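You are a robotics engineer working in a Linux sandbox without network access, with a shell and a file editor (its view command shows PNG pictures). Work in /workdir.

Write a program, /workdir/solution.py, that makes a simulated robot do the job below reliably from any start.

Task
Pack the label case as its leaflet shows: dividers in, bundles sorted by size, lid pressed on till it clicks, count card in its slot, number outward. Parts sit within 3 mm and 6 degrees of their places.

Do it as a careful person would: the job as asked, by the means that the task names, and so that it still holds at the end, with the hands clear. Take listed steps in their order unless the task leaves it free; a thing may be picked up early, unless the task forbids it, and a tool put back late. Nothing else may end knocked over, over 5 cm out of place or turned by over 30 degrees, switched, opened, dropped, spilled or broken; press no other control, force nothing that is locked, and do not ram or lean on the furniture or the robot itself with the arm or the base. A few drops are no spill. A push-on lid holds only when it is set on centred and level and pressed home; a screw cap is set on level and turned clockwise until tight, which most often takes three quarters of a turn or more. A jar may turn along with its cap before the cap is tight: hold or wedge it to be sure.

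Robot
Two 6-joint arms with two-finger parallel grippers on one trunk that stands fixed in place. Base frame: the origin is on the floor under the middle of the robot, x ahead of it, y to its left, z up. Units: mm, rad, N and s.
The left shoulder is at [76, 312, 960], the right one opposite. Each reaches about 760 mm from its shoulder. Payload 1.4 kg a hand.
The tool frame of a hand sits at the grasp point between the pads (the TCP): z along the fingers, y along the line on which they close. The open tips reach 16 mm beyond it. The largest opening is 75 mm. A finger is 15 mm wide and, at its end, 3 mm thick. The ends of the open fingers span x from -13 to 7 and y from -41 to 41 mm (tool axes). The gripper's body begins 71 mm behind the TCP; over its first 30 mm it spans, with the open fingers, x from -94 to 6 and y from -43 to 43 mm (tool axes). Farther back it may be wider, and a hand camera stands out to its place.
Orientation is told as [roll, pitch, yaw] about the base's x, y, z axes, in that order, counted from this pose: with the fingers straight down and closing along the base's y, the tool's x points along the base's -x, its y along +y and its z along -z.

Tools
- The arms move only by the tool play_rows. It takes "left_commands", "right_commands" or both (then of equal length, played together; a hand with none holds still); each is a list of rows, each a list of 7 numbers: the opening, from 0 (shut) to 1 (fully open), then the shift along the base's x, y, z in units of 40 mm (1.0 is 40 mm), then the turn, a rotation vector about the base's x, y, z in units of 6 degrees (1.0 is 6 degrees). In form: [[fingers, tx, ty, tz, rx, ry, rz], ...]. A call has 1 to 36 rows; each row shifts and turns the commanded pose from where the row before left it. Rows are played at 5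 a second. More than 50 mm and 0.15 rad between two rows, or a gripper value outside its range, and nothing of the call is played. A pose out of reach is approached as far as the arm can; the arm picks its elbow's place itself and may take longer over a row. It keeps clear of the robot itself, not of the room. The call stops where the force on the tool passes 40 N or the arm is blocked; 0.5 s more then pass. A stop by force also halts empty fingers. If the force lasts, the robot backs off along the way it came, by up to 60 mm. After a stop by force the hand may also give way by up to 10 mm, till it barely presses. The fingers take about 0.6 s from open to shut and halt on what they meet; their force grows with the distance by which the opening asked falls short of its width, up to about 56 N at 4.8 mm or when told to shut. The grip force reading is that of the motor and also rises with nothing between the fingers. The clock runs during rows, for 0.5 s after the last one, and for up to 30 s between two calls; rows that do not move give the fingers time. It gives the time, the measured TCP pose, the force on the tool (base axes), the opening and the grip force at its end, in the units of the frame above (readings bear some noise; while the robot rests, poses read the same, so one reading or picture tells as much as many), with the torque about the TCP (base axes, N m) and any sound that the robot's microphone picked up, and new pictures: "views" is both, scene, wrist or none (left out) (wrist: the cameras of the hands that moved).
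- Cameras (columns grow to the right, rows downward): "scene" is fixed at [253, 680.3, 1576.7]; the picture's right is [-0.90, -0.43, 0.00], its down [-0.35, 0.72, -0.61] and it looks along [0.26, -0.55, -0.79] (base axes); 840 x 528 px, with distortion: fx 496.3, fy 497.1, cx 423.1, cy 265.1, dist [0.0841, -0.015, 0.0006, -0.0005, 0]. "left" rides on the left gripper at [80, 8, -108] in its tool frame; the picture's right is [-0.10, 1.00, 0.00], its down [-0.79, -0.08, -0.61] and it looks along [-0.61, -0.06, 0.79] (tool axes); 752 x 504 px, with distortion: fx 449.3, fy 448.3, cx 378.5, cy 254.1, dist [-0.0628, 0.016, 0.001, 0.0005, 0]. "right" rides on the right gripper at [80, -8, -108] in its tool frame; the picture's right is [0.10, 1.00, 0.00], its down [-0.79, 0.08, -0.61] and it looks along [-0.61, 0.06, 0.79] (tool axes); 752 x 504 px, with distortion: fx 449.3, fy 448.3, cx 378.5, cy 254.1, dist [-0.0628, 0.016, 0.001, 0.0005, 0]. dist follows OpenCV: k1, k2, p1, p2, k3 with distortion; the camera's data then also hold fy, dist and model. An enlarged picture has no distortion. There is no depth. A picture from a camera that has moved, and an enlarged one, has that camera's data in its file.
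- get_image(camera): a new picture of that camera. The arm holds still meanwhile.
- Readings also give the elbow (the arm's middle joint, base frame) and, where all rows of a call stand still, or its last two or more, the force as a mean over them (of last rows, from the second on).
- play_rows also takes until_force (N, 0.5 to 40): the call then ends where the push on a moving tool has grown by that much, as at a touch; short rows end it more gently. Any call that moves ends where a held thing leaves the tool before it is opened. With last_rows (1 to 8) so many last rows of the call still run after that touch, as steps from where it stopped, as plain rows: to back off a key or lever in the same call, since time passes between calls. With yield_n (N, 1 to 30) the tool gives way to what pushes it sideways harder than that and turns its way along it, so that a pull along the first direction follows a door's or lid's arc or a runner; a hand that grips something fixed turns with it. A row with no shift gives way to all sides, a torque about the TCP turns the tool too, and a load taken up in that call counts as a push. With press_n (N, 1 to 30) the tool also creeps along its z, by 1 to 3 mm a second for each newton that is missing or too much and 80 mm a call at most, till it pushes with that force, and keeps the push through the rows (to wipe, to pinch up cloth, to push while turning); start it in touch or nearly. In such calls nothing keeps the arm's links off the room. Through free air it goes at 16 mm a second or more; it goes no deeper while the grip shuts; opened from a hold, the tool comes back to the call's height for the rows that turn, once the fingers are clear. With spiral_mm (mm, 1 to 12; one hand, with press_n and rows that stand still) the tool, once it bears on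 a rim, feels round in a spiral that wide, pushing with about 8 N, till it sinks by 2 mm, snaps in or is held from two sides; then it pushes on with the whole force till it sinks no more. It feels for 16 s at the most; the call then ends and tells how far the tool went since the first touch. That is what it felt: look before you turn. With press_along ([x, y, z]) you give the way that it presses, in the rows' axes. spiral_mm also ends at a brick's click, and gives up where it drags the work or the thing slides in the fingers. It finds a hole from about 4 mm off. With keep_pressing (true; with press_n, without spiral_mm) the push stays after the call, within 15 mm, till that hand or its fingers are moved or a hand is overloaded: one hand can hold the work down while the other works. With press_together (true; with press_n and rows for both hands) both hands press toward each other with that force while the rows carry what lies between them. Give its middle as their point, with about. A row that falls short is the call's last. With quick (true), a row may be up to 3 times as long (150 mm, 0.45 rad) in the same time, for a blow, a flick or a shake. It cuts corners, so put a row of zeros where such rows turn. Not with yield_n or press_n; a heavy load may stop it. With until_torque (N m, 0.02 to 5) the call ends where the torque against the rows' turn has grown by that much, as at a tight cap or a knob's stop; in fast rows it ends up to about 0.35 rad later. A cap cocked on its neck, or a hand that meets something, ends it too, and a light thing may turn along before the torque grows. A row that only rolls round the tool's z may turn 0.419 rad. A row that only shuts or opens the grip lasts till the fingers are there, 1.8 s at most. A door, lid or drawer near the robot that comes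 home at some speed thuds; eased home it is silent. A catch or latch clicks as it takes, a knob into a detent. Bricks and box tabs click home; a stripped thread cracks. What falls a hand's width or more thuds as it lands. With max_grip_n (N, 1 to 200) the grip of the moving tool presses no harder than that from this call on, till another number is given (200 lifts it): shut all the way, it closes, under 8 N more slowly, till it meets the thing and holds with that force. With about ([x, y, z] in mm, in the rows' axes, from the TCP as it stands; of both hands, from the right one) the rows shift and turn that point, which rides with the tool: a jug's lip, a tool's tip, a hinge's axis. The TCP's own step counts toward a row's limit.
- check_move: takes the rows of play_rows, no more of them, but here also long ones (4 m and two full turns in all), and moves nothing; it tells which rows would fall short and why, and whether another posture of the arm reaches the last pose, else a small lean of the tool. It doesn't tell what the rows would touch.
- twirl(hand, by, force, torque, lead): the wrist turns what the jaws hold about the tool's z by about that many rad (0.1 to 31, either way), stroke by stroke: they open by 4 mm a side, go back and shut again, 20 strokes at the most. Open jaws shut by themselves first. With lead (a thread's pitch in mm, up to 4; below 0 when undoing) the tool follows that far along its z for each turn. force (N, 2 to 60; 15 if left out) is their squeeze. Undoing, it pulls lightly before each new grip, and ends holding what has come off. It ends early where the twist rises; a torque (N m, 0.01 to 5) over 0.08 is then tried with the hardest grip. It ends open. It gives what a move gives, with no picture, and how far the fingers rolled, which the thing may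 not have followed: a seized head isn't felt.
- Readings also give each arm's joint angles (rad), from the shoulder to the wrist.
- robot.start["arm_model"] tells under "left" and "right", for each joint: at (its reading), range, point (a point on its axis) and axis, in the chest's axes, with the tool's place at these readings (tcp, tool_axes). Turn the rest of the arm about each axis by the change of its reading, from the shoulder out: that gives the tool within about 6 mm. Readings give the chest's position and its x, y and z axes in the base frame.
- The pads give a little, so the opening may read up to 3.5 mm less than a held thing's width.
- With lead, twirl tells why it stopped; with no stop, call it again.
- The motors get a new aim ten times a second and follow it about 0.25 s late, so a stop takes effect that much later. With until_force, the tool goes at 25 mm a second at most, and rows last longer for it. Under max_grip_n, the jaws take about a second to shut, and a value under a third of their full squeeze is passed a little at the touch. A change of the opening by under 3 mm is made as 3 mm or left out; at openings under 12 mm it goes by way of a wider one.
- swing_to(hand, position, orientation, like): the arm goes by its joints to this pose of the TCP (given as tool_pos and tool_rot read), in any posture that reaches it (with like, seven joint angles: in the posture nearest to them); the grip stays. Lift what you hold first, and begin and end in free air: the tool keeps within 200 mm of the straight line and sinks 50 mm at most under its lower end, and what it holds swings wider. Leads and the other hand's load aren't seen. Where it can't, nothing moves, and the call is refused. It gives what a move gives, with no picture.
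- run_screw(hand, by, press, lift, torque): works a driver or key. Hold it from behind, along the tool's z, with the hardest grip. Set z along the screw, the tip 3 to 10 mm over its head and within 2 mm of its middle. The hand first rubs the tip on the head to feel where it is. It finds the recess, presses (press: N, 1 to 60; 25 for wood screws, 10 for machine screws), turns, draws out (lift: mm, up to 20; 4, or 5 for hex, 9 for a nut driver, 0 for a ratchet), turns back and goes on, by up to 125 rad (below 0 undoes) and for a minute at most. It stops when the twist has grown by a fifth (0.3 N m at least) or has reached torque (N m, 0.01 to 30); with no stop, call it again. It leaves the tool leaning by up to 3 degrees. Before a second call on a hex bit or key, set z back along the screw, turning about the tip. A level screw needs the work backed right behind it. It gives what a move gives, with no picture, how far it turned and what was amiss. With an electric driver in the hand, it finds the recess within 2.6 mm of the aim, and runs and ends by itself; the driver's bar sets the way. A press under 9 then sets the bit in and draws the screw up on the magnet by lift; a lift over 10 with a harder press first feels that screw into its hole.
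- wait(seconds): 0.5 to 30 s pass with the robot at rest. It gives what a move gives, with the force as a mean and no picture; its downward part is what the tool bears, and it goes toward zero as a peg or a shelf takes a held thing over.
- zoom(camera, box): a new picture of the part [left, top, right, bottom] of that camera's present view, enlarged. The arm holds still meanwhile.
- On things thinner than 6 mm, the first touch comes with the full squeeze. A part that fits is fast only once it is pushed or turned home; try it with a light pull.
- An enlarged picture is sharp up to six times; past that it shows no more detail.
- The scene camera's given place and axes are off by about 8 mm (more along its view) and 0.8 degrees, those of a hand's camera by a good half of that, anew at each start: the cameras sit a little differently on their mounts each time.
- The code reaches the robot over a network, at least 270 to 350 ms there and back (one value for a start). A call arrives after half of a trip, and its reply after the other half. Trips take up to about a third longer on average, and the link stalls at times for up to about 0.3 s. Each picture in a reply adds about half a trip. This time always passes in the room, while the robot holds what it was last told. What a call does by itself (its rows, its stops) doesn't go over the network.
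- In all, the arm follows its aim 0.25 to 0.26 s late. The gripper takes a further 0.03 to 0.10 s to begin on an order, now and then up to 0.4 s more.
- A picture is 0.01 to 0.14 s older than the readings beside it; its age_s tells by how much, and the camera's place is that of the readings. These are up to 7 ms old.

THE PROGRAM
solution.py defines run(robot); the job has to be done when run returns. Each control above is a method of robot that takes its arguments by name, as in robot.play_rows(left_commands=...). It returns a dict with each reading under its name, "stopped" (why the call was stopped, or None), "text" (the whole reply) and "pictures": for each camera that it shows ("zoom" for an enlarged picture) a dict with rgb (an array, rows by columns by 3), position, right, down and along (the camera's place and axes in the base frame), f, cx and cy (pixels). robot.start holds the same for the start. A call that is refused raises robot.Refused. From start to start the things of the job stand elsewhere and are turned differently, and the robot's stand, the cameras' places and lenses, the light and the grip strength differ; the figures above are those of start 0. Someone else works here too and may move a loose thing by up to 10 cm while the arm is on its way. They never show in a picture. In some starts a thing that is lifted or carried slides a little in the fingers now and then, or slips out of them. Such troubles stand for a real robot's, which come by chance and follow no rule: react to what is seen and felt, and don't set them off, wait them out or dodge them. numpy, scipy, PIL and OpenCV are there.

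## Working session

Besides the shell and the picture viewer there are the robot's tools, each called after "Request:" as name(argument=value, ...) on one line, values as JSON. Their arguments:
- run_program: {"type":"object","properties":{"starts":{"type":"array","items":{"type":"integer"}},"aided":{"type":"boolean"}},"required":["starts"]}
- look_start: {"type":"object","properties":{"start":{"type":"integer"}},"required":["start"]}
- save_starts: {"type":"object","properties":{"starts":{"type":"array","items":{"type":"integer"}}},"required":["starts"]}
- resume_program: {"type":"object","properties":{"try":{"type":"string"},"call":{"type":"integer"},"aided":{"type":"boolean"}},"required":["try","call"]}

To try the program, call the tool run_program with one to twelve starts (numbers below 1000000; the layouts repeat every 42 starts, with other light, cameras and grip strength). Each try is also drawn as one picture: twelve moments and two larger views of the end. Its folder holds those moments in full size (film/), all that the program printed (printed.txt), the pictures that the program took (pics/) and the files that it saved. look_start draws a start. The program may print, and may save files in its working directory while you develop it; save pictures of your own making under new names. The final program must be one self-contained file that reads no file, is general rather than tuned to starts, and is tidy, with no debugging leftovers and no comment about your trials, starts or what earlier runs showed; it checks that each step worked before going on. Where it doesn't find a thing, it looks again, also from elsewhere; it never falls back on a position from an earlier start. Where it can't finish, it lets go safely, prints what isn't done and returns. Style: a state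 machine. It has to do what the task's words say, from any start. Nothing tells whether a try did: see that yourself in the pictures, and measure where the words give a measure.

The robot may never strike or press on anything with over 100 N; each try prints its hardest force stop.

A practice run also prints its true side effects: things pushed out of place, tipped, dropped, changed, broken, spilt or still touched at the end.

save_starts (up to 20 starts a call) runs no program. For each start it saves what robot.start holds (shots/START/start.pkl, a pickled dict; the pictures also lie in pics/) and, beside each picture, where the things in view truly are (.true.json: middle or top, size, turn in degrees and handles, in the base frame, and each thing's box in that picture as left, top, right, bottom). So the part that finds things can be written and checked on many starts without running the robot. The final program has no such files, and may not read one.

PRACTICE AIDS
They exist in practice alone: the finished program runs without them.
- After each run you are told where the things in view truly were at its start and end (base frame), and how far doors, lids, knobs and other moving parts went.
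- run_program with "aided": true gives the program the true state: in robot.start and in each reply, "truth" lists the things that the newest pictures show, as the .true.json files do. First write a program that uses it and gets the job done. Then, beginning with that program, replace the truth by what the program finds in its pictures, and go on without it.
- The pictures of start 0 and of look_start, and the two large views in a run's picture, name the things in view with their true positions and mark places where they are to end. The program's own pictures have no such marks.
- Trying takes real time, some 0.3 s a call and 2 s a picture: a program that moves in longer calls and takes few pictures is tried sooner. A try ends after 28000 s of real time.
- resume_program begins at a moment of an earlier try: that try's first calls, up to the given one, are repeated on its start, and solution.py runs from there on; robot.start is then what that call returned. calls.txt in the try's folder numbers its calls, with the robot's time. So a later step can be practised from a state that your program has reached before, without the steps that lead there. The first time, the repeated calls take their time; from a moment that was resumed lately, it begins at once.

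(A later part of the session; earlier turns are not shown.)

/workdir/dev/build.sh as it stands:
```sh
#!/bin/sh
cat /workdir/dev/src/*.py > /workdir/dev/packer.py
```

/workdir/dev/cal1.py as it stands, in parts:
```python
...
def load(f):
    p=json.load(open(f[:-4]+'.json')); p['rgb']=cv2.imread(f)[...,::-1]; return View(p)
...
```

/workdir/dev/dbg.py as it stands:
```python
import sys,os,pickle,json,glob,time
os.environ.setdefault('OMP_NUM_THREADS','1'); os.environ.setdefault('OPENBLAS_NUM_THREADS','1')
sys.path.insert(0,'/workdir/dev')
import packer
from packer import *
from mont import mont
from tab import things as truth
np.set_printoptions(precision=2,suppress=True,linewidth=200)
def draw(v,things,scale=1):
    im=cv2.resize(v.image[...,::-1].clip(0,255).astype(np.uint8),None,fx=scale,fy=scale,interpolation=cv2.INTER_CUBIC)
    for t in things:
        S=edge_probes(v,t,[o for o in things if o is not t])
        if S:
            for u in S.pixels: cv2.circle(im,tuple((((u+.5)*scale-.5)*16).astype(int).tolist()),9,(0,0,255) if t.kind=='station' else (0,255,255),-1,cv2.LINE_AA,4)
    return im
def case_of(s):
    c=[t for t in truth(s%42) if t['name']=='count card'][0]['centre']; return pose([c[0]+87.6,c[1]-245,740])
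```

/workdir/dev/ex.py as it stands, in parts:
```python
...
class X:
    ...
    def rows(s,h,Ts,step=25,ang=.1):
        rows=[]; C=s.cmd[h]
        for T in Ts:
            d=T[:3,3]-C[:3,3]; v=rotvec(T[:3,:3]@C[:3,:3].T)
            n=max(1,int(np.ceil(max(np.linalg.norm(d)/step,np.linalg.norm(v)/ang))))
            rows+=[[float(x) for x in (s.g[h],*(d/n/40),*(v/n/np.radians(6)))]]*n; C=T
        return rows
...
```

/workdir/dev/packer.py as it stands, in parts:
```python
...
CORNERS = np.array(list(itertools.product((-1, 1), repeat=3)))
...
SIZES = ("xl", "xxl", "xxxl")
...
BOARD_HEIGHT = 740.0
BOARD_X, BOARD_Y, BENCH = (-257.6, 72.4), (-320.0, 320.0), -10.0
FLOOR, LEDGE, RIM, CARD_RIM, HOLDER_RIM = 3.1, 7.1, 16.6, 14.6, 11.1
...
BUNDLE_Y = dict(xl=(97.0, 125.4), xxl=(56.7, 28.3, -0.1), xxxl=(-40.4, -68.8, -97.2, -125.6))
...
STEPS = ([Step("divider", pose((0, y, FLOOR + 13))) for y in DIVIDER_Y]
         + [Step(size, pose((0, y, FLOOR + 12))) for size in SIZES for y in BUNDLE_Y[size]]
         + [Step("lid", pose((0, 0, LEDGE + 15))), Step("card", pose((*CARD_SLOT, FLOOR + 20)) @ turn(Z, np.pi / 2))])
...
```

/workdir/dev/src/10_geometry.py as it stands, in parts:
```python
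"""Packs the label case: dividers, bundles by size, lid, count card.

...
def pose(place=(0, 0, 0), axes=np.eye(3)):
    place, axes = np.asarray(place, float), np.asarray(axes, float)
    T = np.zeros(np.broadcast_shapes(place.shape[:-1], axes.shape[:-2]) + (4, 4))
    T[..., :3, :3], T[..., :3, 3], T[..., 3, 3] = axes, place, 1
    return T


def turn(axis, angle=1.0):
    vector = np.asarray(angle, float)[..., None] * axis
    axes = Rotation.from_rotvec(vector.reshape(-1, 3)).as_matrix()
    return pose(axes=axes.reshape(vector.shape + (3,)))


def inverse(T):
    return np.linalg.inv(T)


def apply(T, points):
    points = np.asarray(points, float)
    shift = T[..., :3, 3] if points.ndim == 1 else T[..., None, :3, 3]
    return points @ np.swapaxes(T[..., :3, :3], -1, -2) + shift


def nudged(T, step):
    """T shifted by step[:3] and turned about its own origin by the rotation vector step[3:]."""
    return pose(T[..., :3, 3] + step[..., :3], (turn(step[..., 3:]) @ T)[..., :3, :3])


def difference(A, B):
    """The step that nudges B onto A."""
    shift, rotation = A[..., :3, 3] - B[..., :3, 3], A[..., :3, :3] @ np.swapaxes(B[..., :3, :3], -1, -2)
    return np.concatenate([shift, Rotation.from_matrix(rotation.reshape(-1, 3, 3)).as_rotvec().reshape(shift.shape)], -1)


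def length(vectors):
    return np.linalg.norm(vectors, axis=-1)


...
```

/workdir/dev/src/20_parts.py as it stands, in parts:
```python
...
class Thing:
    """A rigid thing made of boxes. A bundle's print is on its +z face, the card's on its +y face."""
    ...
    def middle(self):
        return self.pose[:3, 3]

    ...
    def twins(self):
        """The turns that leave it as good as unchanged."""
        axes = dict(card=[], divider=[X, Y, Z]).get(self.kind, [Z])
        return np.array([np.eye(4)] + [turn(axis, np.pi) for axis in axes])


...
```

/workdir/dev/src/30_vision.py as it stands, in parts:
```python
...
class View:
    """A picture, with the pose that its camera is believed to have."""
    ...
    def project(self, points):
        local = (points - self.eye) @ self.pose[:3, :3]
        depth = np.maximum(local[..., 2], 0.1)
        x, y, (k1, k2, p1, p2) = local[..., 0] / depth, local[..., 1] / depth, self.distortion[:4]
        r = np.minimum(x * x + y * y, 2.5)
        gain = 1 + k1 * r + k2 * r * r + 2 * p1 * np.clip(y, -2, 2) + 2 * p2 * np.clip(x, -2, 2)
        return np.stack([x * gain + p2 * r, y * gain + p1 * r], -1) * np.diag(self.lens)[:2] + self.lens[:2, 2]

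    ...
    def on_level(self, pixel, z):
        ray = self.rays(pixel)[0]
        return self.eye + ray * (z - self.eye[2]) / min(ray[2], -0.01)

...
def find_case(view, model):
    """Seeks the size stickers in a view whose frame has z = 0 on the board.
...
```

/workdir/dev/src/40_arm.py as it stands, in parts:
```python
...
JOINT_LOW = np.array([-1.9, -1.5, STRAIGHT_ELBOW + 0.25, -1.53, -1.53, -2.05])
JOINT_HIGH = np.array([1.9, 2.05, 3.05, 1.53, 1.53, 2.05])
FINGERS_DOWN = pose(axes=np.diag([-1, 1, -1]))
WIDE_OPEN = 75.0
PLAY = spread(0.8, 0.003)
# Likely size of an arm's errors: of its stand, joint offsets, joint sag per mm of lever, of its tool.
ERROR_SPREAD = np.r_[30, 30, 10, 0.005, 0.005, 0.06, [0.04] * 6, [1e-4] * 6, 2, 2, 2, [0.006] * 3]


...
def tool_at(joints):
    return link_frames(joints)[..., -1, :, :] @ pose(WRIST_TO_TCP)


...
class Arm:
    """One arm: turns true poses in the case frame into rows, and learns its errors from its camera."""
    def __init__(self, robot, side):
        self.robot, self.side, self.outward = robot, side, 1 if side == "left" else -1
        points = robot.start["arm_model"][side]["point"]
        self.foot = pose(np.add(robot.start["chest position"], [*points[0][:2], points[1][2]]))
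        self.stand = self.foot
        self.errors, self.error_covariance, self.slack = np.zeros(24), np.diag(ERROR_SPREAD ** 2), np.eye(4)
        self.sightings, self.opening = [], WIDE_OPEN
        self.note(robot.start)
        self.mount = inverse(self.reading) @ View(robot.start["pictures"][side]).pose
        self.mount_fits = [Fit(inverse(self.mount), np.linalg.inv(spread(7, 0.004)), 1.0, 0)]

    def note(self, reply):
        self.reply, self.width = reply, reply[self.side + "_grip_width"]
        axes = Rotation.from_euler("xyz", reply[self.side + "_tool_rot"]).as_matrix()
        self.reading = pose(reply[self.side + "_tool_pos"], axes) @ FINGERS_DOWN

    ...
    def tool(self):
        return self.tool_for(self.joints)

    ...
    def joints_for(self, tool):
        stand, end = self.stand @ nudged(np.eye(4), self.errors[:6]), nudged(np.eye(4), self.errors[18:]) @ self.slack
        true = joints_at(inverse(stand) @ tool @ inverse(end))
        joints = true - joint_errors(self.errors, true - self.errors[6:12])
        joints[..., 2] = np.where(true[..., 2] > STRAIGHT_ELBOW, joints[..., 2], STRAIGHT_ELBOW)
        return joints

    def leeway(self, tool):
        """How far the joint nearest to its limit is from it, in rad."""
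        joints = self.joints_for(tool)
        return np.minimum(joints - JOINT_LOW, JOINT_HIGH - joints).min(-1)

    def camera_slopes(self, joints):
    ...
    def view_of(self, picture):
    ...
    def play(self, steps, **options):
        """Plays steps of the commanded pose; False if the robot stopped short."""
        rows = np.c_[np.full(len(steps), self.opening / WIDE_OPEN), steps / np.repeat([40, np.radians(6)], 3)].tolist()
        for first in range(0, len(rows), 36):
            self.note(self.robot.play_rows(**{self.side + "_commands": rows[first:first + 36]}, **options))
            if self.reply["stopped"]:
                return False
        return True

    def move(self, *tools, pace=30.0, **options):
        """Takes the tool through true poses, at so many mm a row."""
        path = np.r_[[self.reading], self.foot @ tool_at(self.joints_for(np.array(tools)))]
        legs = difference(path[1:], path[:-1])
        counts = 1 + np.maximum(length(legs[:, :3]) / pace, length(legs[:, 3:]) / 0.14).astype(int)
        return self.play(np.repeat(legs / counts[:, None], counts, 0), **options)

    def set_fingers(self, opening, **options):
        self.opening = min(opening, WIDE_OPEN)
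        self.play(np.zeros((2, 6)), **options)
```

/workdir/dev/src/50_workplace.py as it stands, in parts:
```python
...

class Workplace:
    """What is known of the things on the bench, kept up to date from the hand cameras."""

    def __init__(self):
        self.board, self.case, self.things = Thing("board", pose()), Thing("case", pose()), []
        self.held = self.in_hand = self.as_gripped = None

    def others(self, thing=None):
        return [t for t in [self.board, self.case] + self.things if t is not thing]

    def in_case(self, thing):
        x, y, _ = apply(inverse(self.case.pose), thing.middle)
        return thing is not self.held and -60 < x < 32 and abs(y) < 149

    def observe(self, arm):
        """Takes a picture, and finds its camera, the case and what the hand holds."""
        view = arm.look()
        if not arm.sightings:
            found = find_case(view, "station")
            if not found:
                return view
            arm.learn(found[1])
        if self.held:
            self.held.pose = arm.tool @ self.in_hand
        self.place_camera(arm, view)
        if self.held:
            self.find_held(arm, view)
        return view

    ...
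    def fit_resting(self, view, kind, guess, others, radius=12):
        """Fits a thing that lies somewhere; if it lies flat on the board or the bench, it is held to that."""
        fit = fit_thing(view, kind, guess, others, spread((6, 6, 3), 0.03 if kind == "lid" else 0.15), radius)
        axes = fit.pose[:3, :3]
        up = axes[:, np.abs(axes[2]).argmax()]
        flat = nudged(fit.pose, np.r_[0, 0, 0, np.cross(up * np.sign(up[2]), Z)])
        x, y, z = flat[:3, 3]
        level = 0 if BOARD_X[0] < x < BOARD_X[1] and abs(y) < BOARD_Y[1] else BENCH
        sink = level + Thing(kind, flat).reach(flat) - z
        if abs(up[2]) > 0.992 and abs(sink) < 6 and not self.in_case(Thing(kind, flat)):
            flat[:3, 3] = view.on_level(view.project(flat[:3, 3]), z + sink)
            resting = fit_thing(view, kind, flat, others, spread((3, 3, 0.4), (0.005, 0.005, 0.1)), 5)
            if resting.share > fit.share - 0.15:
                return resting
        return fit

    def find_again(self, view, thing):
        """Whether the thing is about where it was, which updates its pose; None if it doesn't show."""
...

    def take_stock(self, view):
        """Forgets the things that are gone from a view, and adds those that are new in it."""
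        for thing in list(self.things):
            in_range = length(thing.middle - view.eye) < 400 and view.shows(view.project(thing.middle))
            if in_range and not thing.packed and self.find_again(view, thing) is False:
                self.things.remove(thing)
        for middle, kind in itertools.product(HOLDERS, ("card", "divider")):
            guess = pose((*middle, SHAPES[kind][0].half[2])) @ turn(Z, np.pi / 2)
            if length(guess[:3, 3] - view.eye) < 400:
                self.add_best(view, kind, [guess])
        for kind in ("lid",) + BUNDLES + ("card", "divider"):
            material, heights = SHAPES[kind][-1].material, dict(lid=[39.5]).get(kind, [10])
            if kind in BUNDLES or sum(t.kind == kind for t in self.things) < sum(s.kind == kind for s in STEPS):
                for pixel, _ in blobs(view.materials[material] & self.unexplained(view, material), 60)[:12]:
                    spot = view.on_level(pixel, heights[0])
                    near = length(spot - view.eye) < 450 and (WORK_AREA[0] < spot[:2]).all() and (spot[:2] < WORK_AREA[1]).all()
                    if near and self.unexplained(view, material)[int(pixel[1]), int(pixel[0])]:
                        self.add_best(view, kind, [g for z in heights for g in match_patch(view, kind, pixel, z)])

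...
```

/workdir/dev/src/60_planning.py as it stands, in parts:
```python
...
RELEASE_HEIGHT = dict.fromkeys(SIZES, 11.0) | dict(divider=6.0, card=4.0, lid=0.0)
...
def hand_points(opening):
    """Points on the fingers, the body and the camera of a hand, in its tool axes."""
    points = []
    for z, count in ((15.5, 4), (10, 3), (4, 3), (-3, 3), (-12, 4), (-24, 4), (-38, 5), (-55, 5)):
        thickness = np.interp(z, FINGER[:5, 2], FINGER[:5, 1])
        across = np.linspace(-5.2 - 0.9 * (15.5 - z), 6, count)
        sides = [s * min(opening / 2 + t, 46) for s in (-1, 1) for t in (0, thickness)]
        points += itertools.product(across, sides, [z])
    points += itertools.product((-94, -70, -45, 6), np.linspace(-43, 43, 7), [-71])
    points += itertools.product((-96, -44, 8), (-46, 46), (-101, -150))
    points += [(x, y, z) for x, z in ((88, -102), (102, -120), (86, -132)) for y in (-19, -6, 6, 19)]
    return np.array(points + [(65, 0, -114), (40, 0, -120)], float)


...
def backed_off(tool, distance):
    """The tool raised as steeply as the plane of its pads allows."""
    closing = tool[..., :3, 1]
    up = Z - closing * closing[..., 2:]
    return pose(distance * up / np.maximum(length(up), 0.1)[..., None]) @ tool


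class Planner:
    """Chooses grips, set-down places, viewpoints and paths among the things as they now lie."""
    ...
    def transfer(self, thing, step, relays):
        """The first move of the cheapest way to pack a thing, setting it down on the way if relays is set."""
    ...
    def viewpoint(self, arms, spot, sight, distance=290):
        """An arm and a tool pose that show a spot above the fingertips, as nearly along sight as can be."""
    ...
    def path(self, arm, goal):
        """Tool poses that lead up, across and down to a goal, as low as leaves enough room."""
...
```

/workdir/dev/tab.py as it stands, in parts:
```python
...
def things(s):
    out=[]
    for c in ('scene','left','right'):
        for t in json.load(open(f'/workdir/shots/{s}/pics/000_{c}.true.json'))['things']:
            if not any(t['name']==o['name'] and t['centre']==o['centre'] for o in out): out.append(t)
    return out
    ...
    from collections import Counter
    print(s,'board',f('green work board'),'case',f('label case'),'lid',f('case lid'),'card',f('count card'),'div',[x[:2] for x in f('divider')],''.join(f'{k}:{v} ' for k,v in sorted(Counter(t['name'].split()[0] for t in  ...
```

```bash
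cd /workdir; python - <<'EOF'
p='/workdir/dev/src/40_arm.py'; s=open(p).read()
s=s.replace('''        """How far the joint nearest to its limit is from it, in rad."""
        joints = self.joints_for(tool)
        return np.minimum(joints - JOINT_LOW, JOINT_HIGH - joints).min(-1)
''','''        """How far a pose is from a joint's limit, in rad, or from the robot's own body, in units of 100 mm."""
        joints = self.joints_for(tool)
        x, y, z = np.moveaxis(apply(tool_at(joints), HAND_BULK), -1, 0)
        gaps = np.minimum(np.maximum(x - 110, z + 105), np.maximum(x - 75, np.abs(y) - 55))
        return np.concatenate([joints - JOINT_LOW, JOINT_HIGH - joints, gaps / 100], -1).min(-1)
''')
s=s.replace('''WIDE_OPEN = 75.0
''','''WIDE_OPEN = 75.0
# Points on the gripper's body and on the camera, in tool axes.
HAND_BULK = np.array([*itertools.product((-95, -44, 7), (-45, 45), (-71, -101, -150)),
                      *((x, y, z) for x, z in ((88, -102), (102, -120), (86, -132)) for y in (-19, -6, 6, 19))], float)
''')
open(p,'w').write(s)
p='/workdir/dev/src/60_planning.py'; s=open(p).read()
s=s.replace('''    points += itertools.product((-96, -44, 8), (-46, 46), (-101, -150))
    points += [(x, y, z) for x, z in ((88, -102), (102, -120), (86, -132)) for y in (-19, -6, 6, 19)]
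    return np.array(points + [(65, 0, -114), (40, 0, -120)], float)
''','''    return np.r_[points + [(65, 0, -114), (40, 0, -120)], HAND_BULK]
''')
open(p,'w').write(s)
EOF
cat > dev/src/70_packer.py <<'EOF'
# ------------------------------------------------------------------------------ state machine

SURVEY_SPOTS = dict(left=[(-40, 170), (-200, 210), (-190, 30)], right=[(-40, -130), (-70, -270), (-205, -240), (-200, -50)])
GRIP_FORCE = dict.fromkeys(SIZES, 25) | dict(divider=20, card=20, lid=200)
PRESS_FORCE = 26
TRIES_PER_STEP = 8


class Unfinished(Exception):
    """The job can't be carried on."""


class Slipped(Exception):
    """What the hand held has left it."""


class Packer:
    """Each state is a method that returns the next state."""

    def __init__(self, robot):
        self.robot, self.place = robot, Workplace()
        self.arms = [Arm(robot, "left"), Arm(robot, "right")]
        self.arm = self.step = self.plan = self.lost_at = None
        self.parked, self.packed, self.tries = set(), [None] * len(STEPS), [0] * len(STEPS)

    def run(self):
        state = self.locate
        try:
            while state:
                try:
                    state = state()
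                except Slipped:
                    state = self.recover
        except (Unfinished, self.robot.Refused) as trouble:
            print("Stopped:", trouble)
        self.finish()

    # States.

    def locate(self):
        views = {arm: arm.view_of(self.robot.start["pictures"][arm.side]) for arm in self.arms}
        for view in [View(self.robot.start["pictures"]["scene"]), *views.values()]:
            view.pose = pose(-BOARD_HEIGHT * Z) @ view.pose
            found = find_case(view, "station")
            if found:
                for arm in self.arms:
                    arm.stand = inverse(pose(BOARD_HEIGHT * Z) @ found[0]) @ arm.foot
                return self.survey
        raise Unfinished("the case is not to be seen")

    def survey(self):
        for arm in self.arms[::-1]:
            for spot in SURVEY_SPOTS[arm.side]:
                self.look_at(spot, [arm])
        return self.choose

    def choose(self):
        if None not in self.packed:
            return None
        index = self.packed.index(None)
        self.step, self.tries[index] = STEPS[index], self.tries[index] + 1
        if self.tries[index] > TRIES_PER_STEP:
            raise Unfinished(f"too many tries at the {self.step.kind}")
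        loose = [t for t in self.place.things if t.kind == self.step.kind and not t.packed]
        loose = [t for t in loose if self.place.in_case(t)] or loose
        for relays in (False, True):
            plans = [self.planner(t).transfer(t, self.step, relays) for t in loose]
            self.plan = min(plans, key=lambda plan: plan.cost, default=None)
            if self.plan and self.plan.cost < (np.inf if relays else 5.5):
                return self.approach
        return self.search

    def search(self):
        spots = sum(SURVEY_SPOTS.values(), [])
        if self.lost_at is not None:
            spots = [self.lost_at] + sorted(spots, key=lambda spot: length(spot - self.lost_at))
        self.lost_at, slant = None, 0.4 * Y * (sum(self.tries) % 3 - 1)
        for spot in spots:
            self.look_at(spot, self.arms, 0.25 * X + slant - Z)
            if sum(t.kind == self.step.kind for t in self.place.things) >= sum(s.kind == self.step.kind for s in STEPS):
                break
        return self.choose

    def approach(self):
        plan, thing = self.plan, self.plan.thing
        planned = thing.pose
        self.travel(plan.arm, backed_off(planned @ plan.approach, 30), plan.width + 2 * plan.gap)
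        view = self.observe()
        if self.place.find_again(view, thing) is False:
            self.place.things.remove(thing)
            self.lost_at = thing.middle[:2]
            return self.search
        change = difference(thing.pose, planned)
        return self.grasp if length(change[:3]) < 6 and length(change[3:]) < 0.15 else self.choose

    def grasp(self):
        plan, thing, arm, place = self.plan, self.plan.thing, self.arm, self.place
        if not self.reach(backed_off(thing.pose @ plan.approach, 22), 2.5):
            return self.back_away
        if not self.reach(thing.pose @ plan.approach, 1.5, until_force=15):
            return self.back_away
        arm.set_fingers(0, max_grip_n=GRIP_FORCE[thing.kind])
        if not max(plan.width - 4, 0.5) < arm.width < plan.width + 2.5:
            arm.set_fingers(max(arm.width, plan.width) + 2 * plan.gap)
            return self.back_away
        off = difference(inverse(arm.tool) @ thing.pose, inverse(plan.approach)) * (1, 0, 1, 0, 1, 0)
        place.held, place.as_gripped = thing, nudged(inverse(plan.grip), off)
        place.in_hand = place.as_gripped
        arm.move(pose(18 * Z) @ arm.tool, pace=6)
        return self.carry

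    def carry(self):
        self.check_held()
        self.travel(self.arm, pose(32 * Z) @ self.target() @ inverse(self.place.in_hand))
        self.observe()
        return self.insert if self.plan.final else self.set_down

    def set_down(self):
        if self.place.held.kind in SIZES:
            self.steer(1.5 * Z, 4.0, 2)
        elif not (self.steer((HOLDER_RIM + 2.5) * Z, 0.6, 8) and self.steer(2 * Z, 3.0, 2)):
            return self.retry
        return self.release

    def insert(self):
        kind = self.step.kind
        if kind in SIZES:
            aside = np.sign(np.diff(BUNDLE_Y[kind])[0]) * 2.0 * Y
            stages = [(30 * Z + aside, 1.3), (21 * Z + aside, 3.0), (16.5 * Z, 1.0)]
        else:
            stages = dict(divider=[(16 * Z, 0.8)], card=[(14 * Z, 0.8)], lid=[(27 * Z, 1.5), (12.5 * Z, 0.8)])[kind]
        for offset, tolerance in stages:
            self.steer(offset, tolerance, 6)
        if not self.steer(self.release_height() * Z, 3.0, 3):
            return self.retry
        return self.press if kind == "lid" else self.release

    def retry(self):
        index = self.packed.index(None)
        self.tries[index] += 1
        if self.tries[index] > TRIES_PER_STEP:
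            raise Unfinished(f"the {self.step.kind} doesn't go in")
        self.arm.move(pose(15 * Z) @ self.arm.tool, pace=6)
        return self.carry

    def press(self):
        self.arm.play(np.zeros((15, 6)), press_n=PRESS_FORCE, press_along=[0, 0, -1])
        self.observe()
        return self.release

    def release(self):
        arm, thing = self.arm, self.place.held
        arm.set_fingers(max(self.plan.width + 5, 13))
        self.place.held = None
        arm.move(backed_off(arm.tool, 15), pace=6)
        arm.move(backed_off(arm.tool, 35), pace=18)
        if self.plan.final:
            thing.pose = self.place.case.pose @ self.step.goal
        else:
            thing.pose = settled(thing, thing.pose, 0)
        return self.verify

    def verify(self):
        thing = self.plan.thing
        if self.place.find_again(self.observe(), thing) is False:
            self.place.things.remove(thing)
            self.lost_at = thing.middle[:2]
            return self.search
        if self.plan.final and self.seated(thing, self.step):
            thing.packed, self.packed[self.packed.index(None)] = True, thing
        return self.choose

    def back_away(self):
        self.arm.move(backed_off(self.arm.tool, 30), pace=8)
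        return self.choose

    def recover(self):
        thing, self.place.held = self.place.held, None
        self.place.things.remove(thing)
        self.lost_at = self.arm.tool[:2, 3]
        self.arm.move(backed_off(self.arm.tool, 30), pace=8)
        return self.search

    def finish(self):
        for arm in self.arms:
            self.park(arm)
        left = [step.kind for step, thing in zip(STEPS, self.packed) if thing is None]
        print("Not done: " + ", ".join(left) if left else "The case is packed.")

    # Actions that the states share.

    def planner(self, without=None):
        return Planner(self.place, self.arms, without or self.place.held)

    def observe(self):
        self.check_held()
        return self.place.observe(self.arm)

    def check_held(self):
        if self.place.held and self.arm.width < max(self.plan.width - 5, 0.4):
            raise Slipped

    def park(self, arm):
        if arm not in self.parked:
            aside = arm.robot_frame @ pose((290, 520 * arm.outward, 960)) @ FINGERS_DOWN
            arm.opening = WIDE_OPEN
            arm.move(*self.planner().path(arm, aside), pace=48)
            self.parked.add(arm)

    def travel(self, arm, tool, opening=None):
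        for other in self.arms:
            if other is not arm:
                self.park(other)
        self.arm, arm.opening = arm, arm.opening if opening is None else min(opening, WIDE_OPEN)
        self.parked.discard(arm)
        arm.move(*self.planner().path(arm, tool), pace=32 if self.place.held else 48)

    def look_at(self, spot, arms, sight=0.25 * X - Z):
        found = self.planner().viewpoint(arms, (*spot, 10), sight)
        if found:
            self.travel(*found, WIDE_OPEN)
            self.place.take_stock(self.observe())

    def reach(self, tool, tolerance, **options):
        """Moves the tool to a pose, by its readings; whether it got there."""
        for _ in range(4):
            if length(difference(tool, self.arm.tool)[:3]) < tolerance:
                return True
            if not self.arm.move(tool, pace=6, **options):
                return False
        return length(difference(tool, self.arm.tool)[:3]) < 2 * tolerance

    def target(self):
        return self.place.case.pose @ self.plan.target if self.plan.final else self.plan.target

    def steer(self, offset, tolerance, tries):
        """Brings the held thing to its target plus an offset, by sight; whether it got there."""
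        held = self.place.held
        corners = CORNERS[CORNERS[:, 2] < 0] * held.half
        for _ in range(tries):
            self.arm.move(pose(self.place.case.pose[:3, :3] @ offset) @ self.target() @ inverse(self.place.in_hand), pace=5)
            self.observe()
            miss = apply(held.pose, corners) - apply(self.target(), corners) - self.place.case.pose[:3, :3] @ offset
            if np.abs(miss[:, :2]).max() < tolerance and abs(miss[:, 2].mean()) < 1.6:
                return True
        return False

    def release_height(self):
        """The least height above its place at which the fingers can open without touching anything."""
        heights = np.linspace(0, RELEASE_HEIGHT[self.step.kind], 12)[2:]
        tools = pose(heights[:, None] * Z) @ self.target() @ inverse(self.place.in_hand)
        room = self.planner().relief.room(tools, hand_points(max(self.plan.width + 5, 13)))
        return min(heights[room >= 2], default=heights[-1])

    def seated(self, thing, step):
        misses = difference(thing.pose, self.place.case.pose @ step.goal @ thing.twins())
        return length(misses[0, :3]) < 2.6 and length(misses[:, 3:]).min() < 0.09


def run(robot):
    Packer(robot).run()
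EOF
python - <<'EOF'
p='/workdir/dev/src/50_workplace.py'; s=open(p).read()
s=s.replace('''        axes = fit.pose[:3, :3]
        up = axes[:, np.abs(axes[2]).argmax()]
        flat = nudged(fit.pose, np.r_[0, 0, 0, np.cross(up * np.sign(up[2]), Z)])
        x, y, z = flat[:3, 3]
        level = 0 if BOARD_X[0] < x < BOARD_X[1] and abs(y) < BOARD_Y[1] else BENCH
        sink = level + Thing(kind, flat).reach(flat) - z
        if abs(up[2]) > 0.992 and abs(sink) < 6 and not self.in_case(Thing(kind, flat)):
            flat[:3, 3] = view.on_level(view.project(flat[:3, 3]), z + sink)
''','''        thing = Thing(kind, fit.pose)
        x, y, _ = thing.middle
        on_board = BOARD_X[0] < x < BOARD_X[1] and abs(y) < BOARD_Y[1]
        flat = settled(thing, fit.pose, 0 if on_board else BENCH)
        change = difference(flat, fit.pose)
        if length(change[3:]) < 0.125 and abs(change[2]) < 6 and not self.in_case(thing):
            flat[:3, 3] = view.on_level(view.project(thing.middle), flat[2, 3])
''')
s=s.replace('''

class Workplace:''','''

def settled(thing, where, level):
    """The pose in which the thing lies flat on a level, on the face that is lowest now."""
    up = where[:3, np.abs(where[2, :3]).argmax()]
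    axis = np.cross(up * np.sign(up[2]), Z)
    flat = nudged(where, np.r_[0, 0, 0, axis / np.sinc(np.arcsin(length(axis)) / np.pi)])
    flat[2, 3] = level + thing.reach(flat)
    return flat


class Workplace:''')
open(p,'w').write(s)
EOF
cat > dev/wrap.py <<'EOF'
"""Development wrapper: logs states, calls and snapshots."""
from dbg import *
import contextlib,traceback
KIND={'divider':'divider','count card':'card','case lid':'lid','l label bundle':'red','spare label bundle':'purple','label case':'case',**{k+' label bundle':k for k in SIZES}}
class Proxy:
    def __init__(s,r): s.r=r; s.start=r.start; s.Refused=r.Refused; s.n=0; s.pics={'left':0,'right':0,'scene':0,'zoom':0}; s.truth=None; s.last=None
    def __getattr__(s,name):
        if name.startswith('__') or name=='r': raise AttributeError(name)
        def f(**kw):
            o=getattr(s.r,name)(**kw); s.n+=1
            for c in o.get('pictures',{}): s.pics[c]+=1; s.last=(c,s.pics[c],{k:v for k,v in o['pictures'][c].items() if k!='rgb'}); s.truth=o.get('truth')
            if name=='play_rows':
                h='left' if 'left_commands' in kw else 'right'; rows=np.array(kw[h+'_commands'])
                extra={k:v for k,v in o.items() if not k.startswith(('left','right','chest')) and k not in('text','stopped','clock','truth','pictures')}
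                print(f"   #{s.n} t{o['clock']} {h[0]} n{len(rows)} g{rows[0,0]*75:.0f} d",rows[:,1:4].sum(0)*40,'w',o[h+'_grip_width'],o[h+'_grasp_force'],'F',o[h+'_force'],{k:v for k,v in kw.items() if 'comm' not in k} or '',('STOP '+o['stopped']) if o['stopped'] else '',('EXTRA '+str(extra)) if extra else '')
            return o
        return f
def rv(T): return np.degrees(Rotation.from_matrix(T[:3,:3]).as_euler('xyz'))
def snap(place,arm):
    a=copy.copy(arm); a.robot=None; a.reply=None; return pickle.dumps((place,a))
def run_logged(robot,main=None):
    px=Proxy(robot); log=[]; W=None
    if 'truth' in robot.start:
        c=[t for t in robot.start['truth'] if t['name']=='green work board']
        if c: W=np.array(c[0]['centre'])+[92.6,0,0]
    P=Packer(px); obs=Workplace.observe; t0=time.time()
    def observe(self,arm):
        b=snap(self,arm); v=obs(self,arm); log.append(dict(state=b,pic=px.last,truth=px.truth,W=W,call=px.n,st=cur[0]))
        line=f'  L{len(log)-1} #{px.n} tool {arm.tool[:3,3]} case {self.case.middle[:2]} {rv(self.case.pose)[2]:.2f} '+' '.join(notes); notes.clear()
        if self.held and P.plan: d=difference(self.held.pose,P.target()); e=difference(self.in_hand,self.as_gripped); line+=f' off {d[:3]} {np.degrees(d[3:])} slide {e[:3]} {np.degrees(e[4]):.1f}'+err(self.held)
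        print(line); return v
    def err(t):
        if W is None or not px.truth: return ''
        c=[t.middle-(np.array(u['centre'])-W-(9.5*Z if t.kind=='lid' else 0)) for u in px.truth if KIND.get(u['name'])==t.kind]
        return f' ERR {min(c,key=length).round(1)}' if c else ''
    notes=[]; cur=['']; fc=packer.fit_camera; ft=packer.fit_thing; fa=Workplace.find_again; ts=Workplace.take_stock; lastfit=[None]
    def fit_camera_(v,l,*a): f=fc(v,l,*a); notes.append(f'{l.kind[0]}{f.share:.2f}/{f.count}'); return f
    def fit_thing_(v,k,*a):
        f=lastfit[0]=ft(v,k,*a)
        if sys._getframe(1).f_code.co_name=='find_held': notes.append(f'h{f.share:.2f}/{f.count}')
        return f
    def find_again_(self,v,t):
        p=t.pose; r=fa(self,v,t); d=difference(t.pose,p)
        if sys._getframe(1).f_code.co_name!='take_stock' or r is False: print(f'  again {t.kind} {r} {lastfit[0].share:.2f}/{lastfit[0].count} at',t.middle,rv(t.pose).round(),'moved',d[:3],np.degrees(d[3:]).round(1),err(t))
        return r
    def take_stock_(self,v):
        old=list(self.things); t=time.process_time(); ts(self,v)
        for t_ in self.things:
            if t_ not in old: print('  new',t_.kind,t_.middle,rv(t_.pose).round(),t_.print_seen,err(t_))
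    packer.fit_camera=fit_camera_; packer.fit_thing=fit_thing_; Workplace.observe=observe; Workplace.find_again=find_again_; Workplace.take_stock=take_stock_
    def wrap(name):
        f=getattr(P,name)
        def g():
            cur[0]=name; print(f'== {name} #{px.n} real {time.time()-t0:.0f} cpu {time.process_time():.0f}',flush=True); r=f()
            if name=='choose' and P.plan and r:
                p=P.plan; print(f'PLAN step {P.packed.index(None) if None in P.packed else -1} {p.thing.kind} at',p.thing.middle.round(),p.arm.side,'w',p.width,'gap',p.gap,'final',p.final,'cost %.2f'%p.cost,'grip',rv(p.grip@FINGERS_DOWN).round(),'skew %.0f'%np.degrees(length(difference(p.grip,p.approach)[3:])),'target',p.target[:3,3].round(),rv(p.target).round())
            return r
        g.__name__=name; setattr(P,name,g)
    import inspect,re
    src=inspect.getsource(Packer); 
    for n in re.findall(r'def (\w+)\(self\)',src[src.index('# States.'):src.index('# Actions')]): wrap(n)
    with open('out.txt','w') as f, contextlib.redirect_stdout(f):
        try: (main or Packer.run)(P)
        except Exception: traceback.print_exc(file=f)
    pickle.dump(log,open('log.pkl','wb')); print(open('out.txt').read().splitlines()[-1][:200],P.tries)
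EOF
cat > solution.py <<'EOF'
import sys; sys.path.insert(0,'/workdir/dev')
from wrap import run_logged
def run(robot): run_logged(robot)
EOF
sh dev/build.sh; cat > dev/t4.py <<'EOF'
# offline planning on truth layouts
from wrap import *
class R: pass
def world(s):
    r=R(); r.start=pickle.load(open(f'shots/{s}/start.pkl','rb')); C=case_of(s); arms=[Arm(r,h) for h in('left','right')]; w=Workplace()
    for a in arms: a.stand=inverse(C)@a.foot
    for t in truth(s):
        k=KIND.get(t['name'])
        if k in(None,'case'): continue
        c=np.array(t['centre'])-C[:3,3]; yaw=np.radians(t['yaw']+dict(card=180).get(k,90)); T=pose(c-9*Z*(k=='lid'))@turn(Z,yaw)
        if t['tilt']>60: T=T@turn(X,np.pi/2)
        elif t['tilt']>3:
            ax=-Y if c[0]<-235 and not(c[1]<-312 and c[0]>-250) else X; T=nudged(T,np.r_[0,0,0,ax*np.radians(t['tilt'])])
        w.things.append(Thing(k,T))
    return w,arms
if __name__=='__main__':
  for s in map(int,sys.argv[1:]):
    w,arms=world(s); line=f'{s} {case_of(s)[0,3]-92.6:.0f},{case_of(s)[1,3]:.0f}:'; t0=time.time()
    for step in STEPS:
        line+=' '+step.kind[:1]+str(len(step.kind))*(step.kind[0]=='x')+'='
        for k in range(4):
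            loose=[t for t in w.things if t.kind==step.kind and not t.packed]
            if not loose: line+='none'; w.things.append(Thing(step.kind,step.goal)); w.things[-1].packed=True; break
            for relays in(False,True):
                p=min((Planner(w,arms,t).transfer(t,step,relays) for t in loose),key=lambda p:p.cost)
                if p.cost<5.5: break
            sk=np.degrees(length(difference(p.grip,p.approach)[3:])); tip=np.degrees(length(difference(p.target,settled(p.thing,p.target,0))[3:]))
            line+=(f'{p.arm.side[0].upper()}{np.degrees(np.arccos(min(1,-(p.target@p.grip)[2,2]))):.0f}'+(f's{sk:.0f}' if sk>1 else '')+(f't{tip:.0f}' if tip>1 else '')) if np.isfinite(p.cost) else '#FAIL#'
            if p.final or not np.isfinite(p.cost): p.thing.pose=step.goal; p.thing.packed=True; break
            p.thing.pose=settled(p.thing,p.target,0)
    print(line,f'{time.time()-t0:.0f}s',flush=True)
EOF
python dev/t4.py 0 1 2 3 5 7 12 17
```

```text
0 535,0: d=L30s6t4 d=L30L42s11t4 x2=L33 x2=L54 x3=L36 x3=L42 x3=R20R45 x4=R39 x4=R36 x4=R33 x4=R36 l=L45 c=#FAIL# 8s
1 435,50: d=L9 d=L18 x2=L6 x2=L42 x3=L12 x3=L12 x3=R0L18 x4=L21 x4=R21 x4=R18 x4=R12 l=L18 c=L27 8s
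2 535,-100: d=#FAIL# d=#FAIL# x2=L45 x2=R48 x3=R39 x3=R36 x3=R42 x4=R30 x4=R27 x4=R27 x4=R42 l=R33 c=R54s6 2s
3 535,50: d=L30s6 d=L27L39s6 x2=L30 x2=L48 x3=L33 x3=L39 x3=R12L39 x4=L42 x4=R42 x4=R39 x4=R36 l=L39 c=L0L51s6t4 9s
5 585,100: d=#FAIL# d=#FAIL# x2=L36 x2=L45 x3=L39 x3=L42 x3=R33L45 x4=L48 x4=L51 x4=L54 x4=R54 l=L45 c=#FAIL# 10s
7 435,-50: d=L18 d=L30t4 x2=R0L18 x2=L56t14L15 x3=L21 x3=R21 x3=R15 x4=R12 x4=R9 x4=R6 x4=R24R6 l=R18 c=R42 34s
12 585,50: d=#FAIL# d=#FAIL# x2=L39 x2=L39 x3=L42 x3=R33L45 x3=R56t14L51 x4=L54 x4=R54 x4=R0R51 x4=L9R48 l=L51 c=#FAIL# 36s
17 435,50: d=L9 d=L18 x2=L6 x2=#FAIL# x3=L12 x3=R39 x3=R27L18 x4=L21 x4=R21 x4=R18 x4=R15 l=L18 c=L27 15s
```

Request:
run_program(starts=[1,3], aided=true)

```text
start 1: the program ran to its end; ended at 245 s after 142 calls; force stops 0; side effects: none; picture: runs/012_start1/film.png
truly, at the start (base frame, mm): divider middle [550.0, 295.0, 753.0], turned 0.0 degrees; divider middle [495.0, 295.0, 753.0], turned 0.0 degrees; xxl label bundle middle [342.0, 333.0, 752.0], turned 125.0 degrees; xxxl label bundle middle [351.0, 268.0, 752.0], turned -110.0 degrees; xl label bundle middle [308.0, 155.0, 752.0], turned -85.0 degrees; xxxl label bundle middle [272.0, 104.0, 752.0], turned -95.0 degrees; xxxl label bundle middle [316.0, -70.0, 752.0], turned -129.0 degrees; xxl label bundle middle [308.0, -125.0, 752.0], turned -99.0 degrees; xl label bundle middle [353.0, -269.0, 752.0], turned -135.0 degrees; xxxl label bundle middle [398.0, -144.0, 752.0], turned 76.0 degrees; xxl label bundle middle [476.0, -234.0, 752.0], turned -32.0 degrees; count card middle [440.0, 295.0, 760.0], turned -90.0 degrees; case lid middle [400.0, 50.0, 764.0], turned -90.0 degrees; l label bundle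 middle [308.0, 15.0, 752.0], turned -94.0 degrees; green work board middle [435.0, 50.0, 740.0], turned -90.0 degrees; label case middle [513.0, 50.0, 748.0], turned -90.0 degrees
truly, at the end (base frame, mm): divider middle [534.0, 127.0, 764.0], turned 90.0 degrees; divider middle [527.0, 30.0, 757.0], turned 90.0 degrees; xl label bundle middle [353.0, -269.0, 752.0], turned -135.0 degrees; xxl label bundle middle [476.0, -234.0, 752.0], turned -32.0 degrees; count card middle [440.0, 295.0, 760.0], turned -90.0 degrees; case lid middle [400.0, 50.0, 764.0], turned -90.0 degrees; small square tray middle [370.0, -440.0, 741.0], turned -90.0 degrees; spare label bundle middle [335.0, -328.0, 742.0], turned -84.0 degrees; thread reel middle [415.0, -330.0, 757.0], turned 90.0 degrees; square mast middle [547.0, 710.0, 840.0], turned -90.0 degrees; folded yellow t-shirt middle [575.0, -399.0, 761.0], turned -89.0 degrees; mast block middle [547.0, 710.0, 750.0], turned -90.0 degrees; folded yellow t-shirt middle [585.0, -395.0, 740.0], turned -91.0 degrees; overlock thread cone middle [650.0, 675.0, 784.0], turned -90.0 degrees; overlock thread cone middle [685.0, 590.0, 784.0], turned -90.0 degrees
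Not done: divider, xl, xl, xxl, xxl, xxl, xxxl, xxxl, xxxl, xxxl, lid, card [5, 9, 0, 0, 0, 0, 0, 0, 0, 0, 0, 0, 0]

start 3: the program ran to its end; ended at 200 s after 132 calls; force stops 0; side effects: none; picture: runs/012_start3/film.png
truly, at the start (base frame, mm): divider middle [650.0, 295.0, 753.0], turned 0.0 degrees; divider middle [595.0, 295.0, 753.0], turned 0.0 degrees; xxl label bundle middle [440.0, 295.0, 752.0], turned -92.0 degrees; xxxl label bundle middle [402.0, 225.0, 752.0], turned -83.0 degrees; xl label bundle middle [408.0, 155.0, 752.0], turned -85.0 degrees; xxxl label bundle middle [415.0, 101.0, 752.0], turned -70.0 degrees; xxxl label bundle middle [393.0, -95.0, 752.0], turned 158.0 degrees; xxl label bundle middle [431.0, -166.0, 752.0], turned -92.0 degrees; xl label bundle middle [371.0, -239.0, 752.0], turned -19.0 degrees; xxxl label bundle middle [513.0, -202.0, 752.0], turned 83.0 degrees; xxl label bundle middle [588.0, -185.0, 752.0], turned 35.0 degrees; count card middle [540.0, 295.0, 760.0], turned -90.0 degrees; case lid middle [500.0, 50.0, 764.0], turned -90.0 degrees; l label bundle middle [408.0, 15.0, 752.0], turned -94.0 degrees; green work board middle [535.0, 50.0, 740.0], turned -90.0 degrees; spare label bundle middle [435.0, -328.0, 742.0], turned -84.0 degrees
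truly, at the end (base frame, mm): divider middle [595.0, 295.0, 753.0], turned 0.0 degrees; divider middle [624.0, 125.0, 763.0], turned -90.0 degrees; xxl label bundle middle [440.0, 295.0, 752.0], turned -92.0 degrees; xxxl label bundle middle [402.0, 225.0, 752.0], turned -83.0 degrees; xl label bundle middle [408.0, 155.0, 752.0], turned -85.0 degrees; xxxl label bundle middle [415.0, 101.0, 752.0], turned -70.0 degrees; xxxl label bundle middle [393.0, -95.0, 752.0], turned 158.0 degrees; xxl label bundle middle [431.0, -166.0, 752.0], turned -92.0 degrees; xl label bundle middle [371.0, -239.0, 752.0], turned -19.0 degrees; xxxl label bundle middle [513.0, -202.0, 752.0], turned 83.0 degrees; xxl label bundle middle [588.0, -185.0, 752.0], turned 35.0 degrees; count card middle [540.0, 295.0, 760.0], turned -90.0 degrees; case lid middle [500.0, 50.0, 764.0], turned -90.0 degrees; small square tray middle [470.0, -440.0, 741.0], turned -90.0 degrees; spare label bundle middle [435.0, -328.0, 742.0], turned -84.0 degrees; thread reel middle [515.0, -330.0, 757.0], turned 90.0 degrees
Not done: divider, divider, xl, xl, xxl, xxl, xxl, xxxl, xxxl, xxxl, xxxl, lid, card [9, 0, 0, 0, 0, 0, 0, 0, 0, 0, 0, 0, 0]
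```

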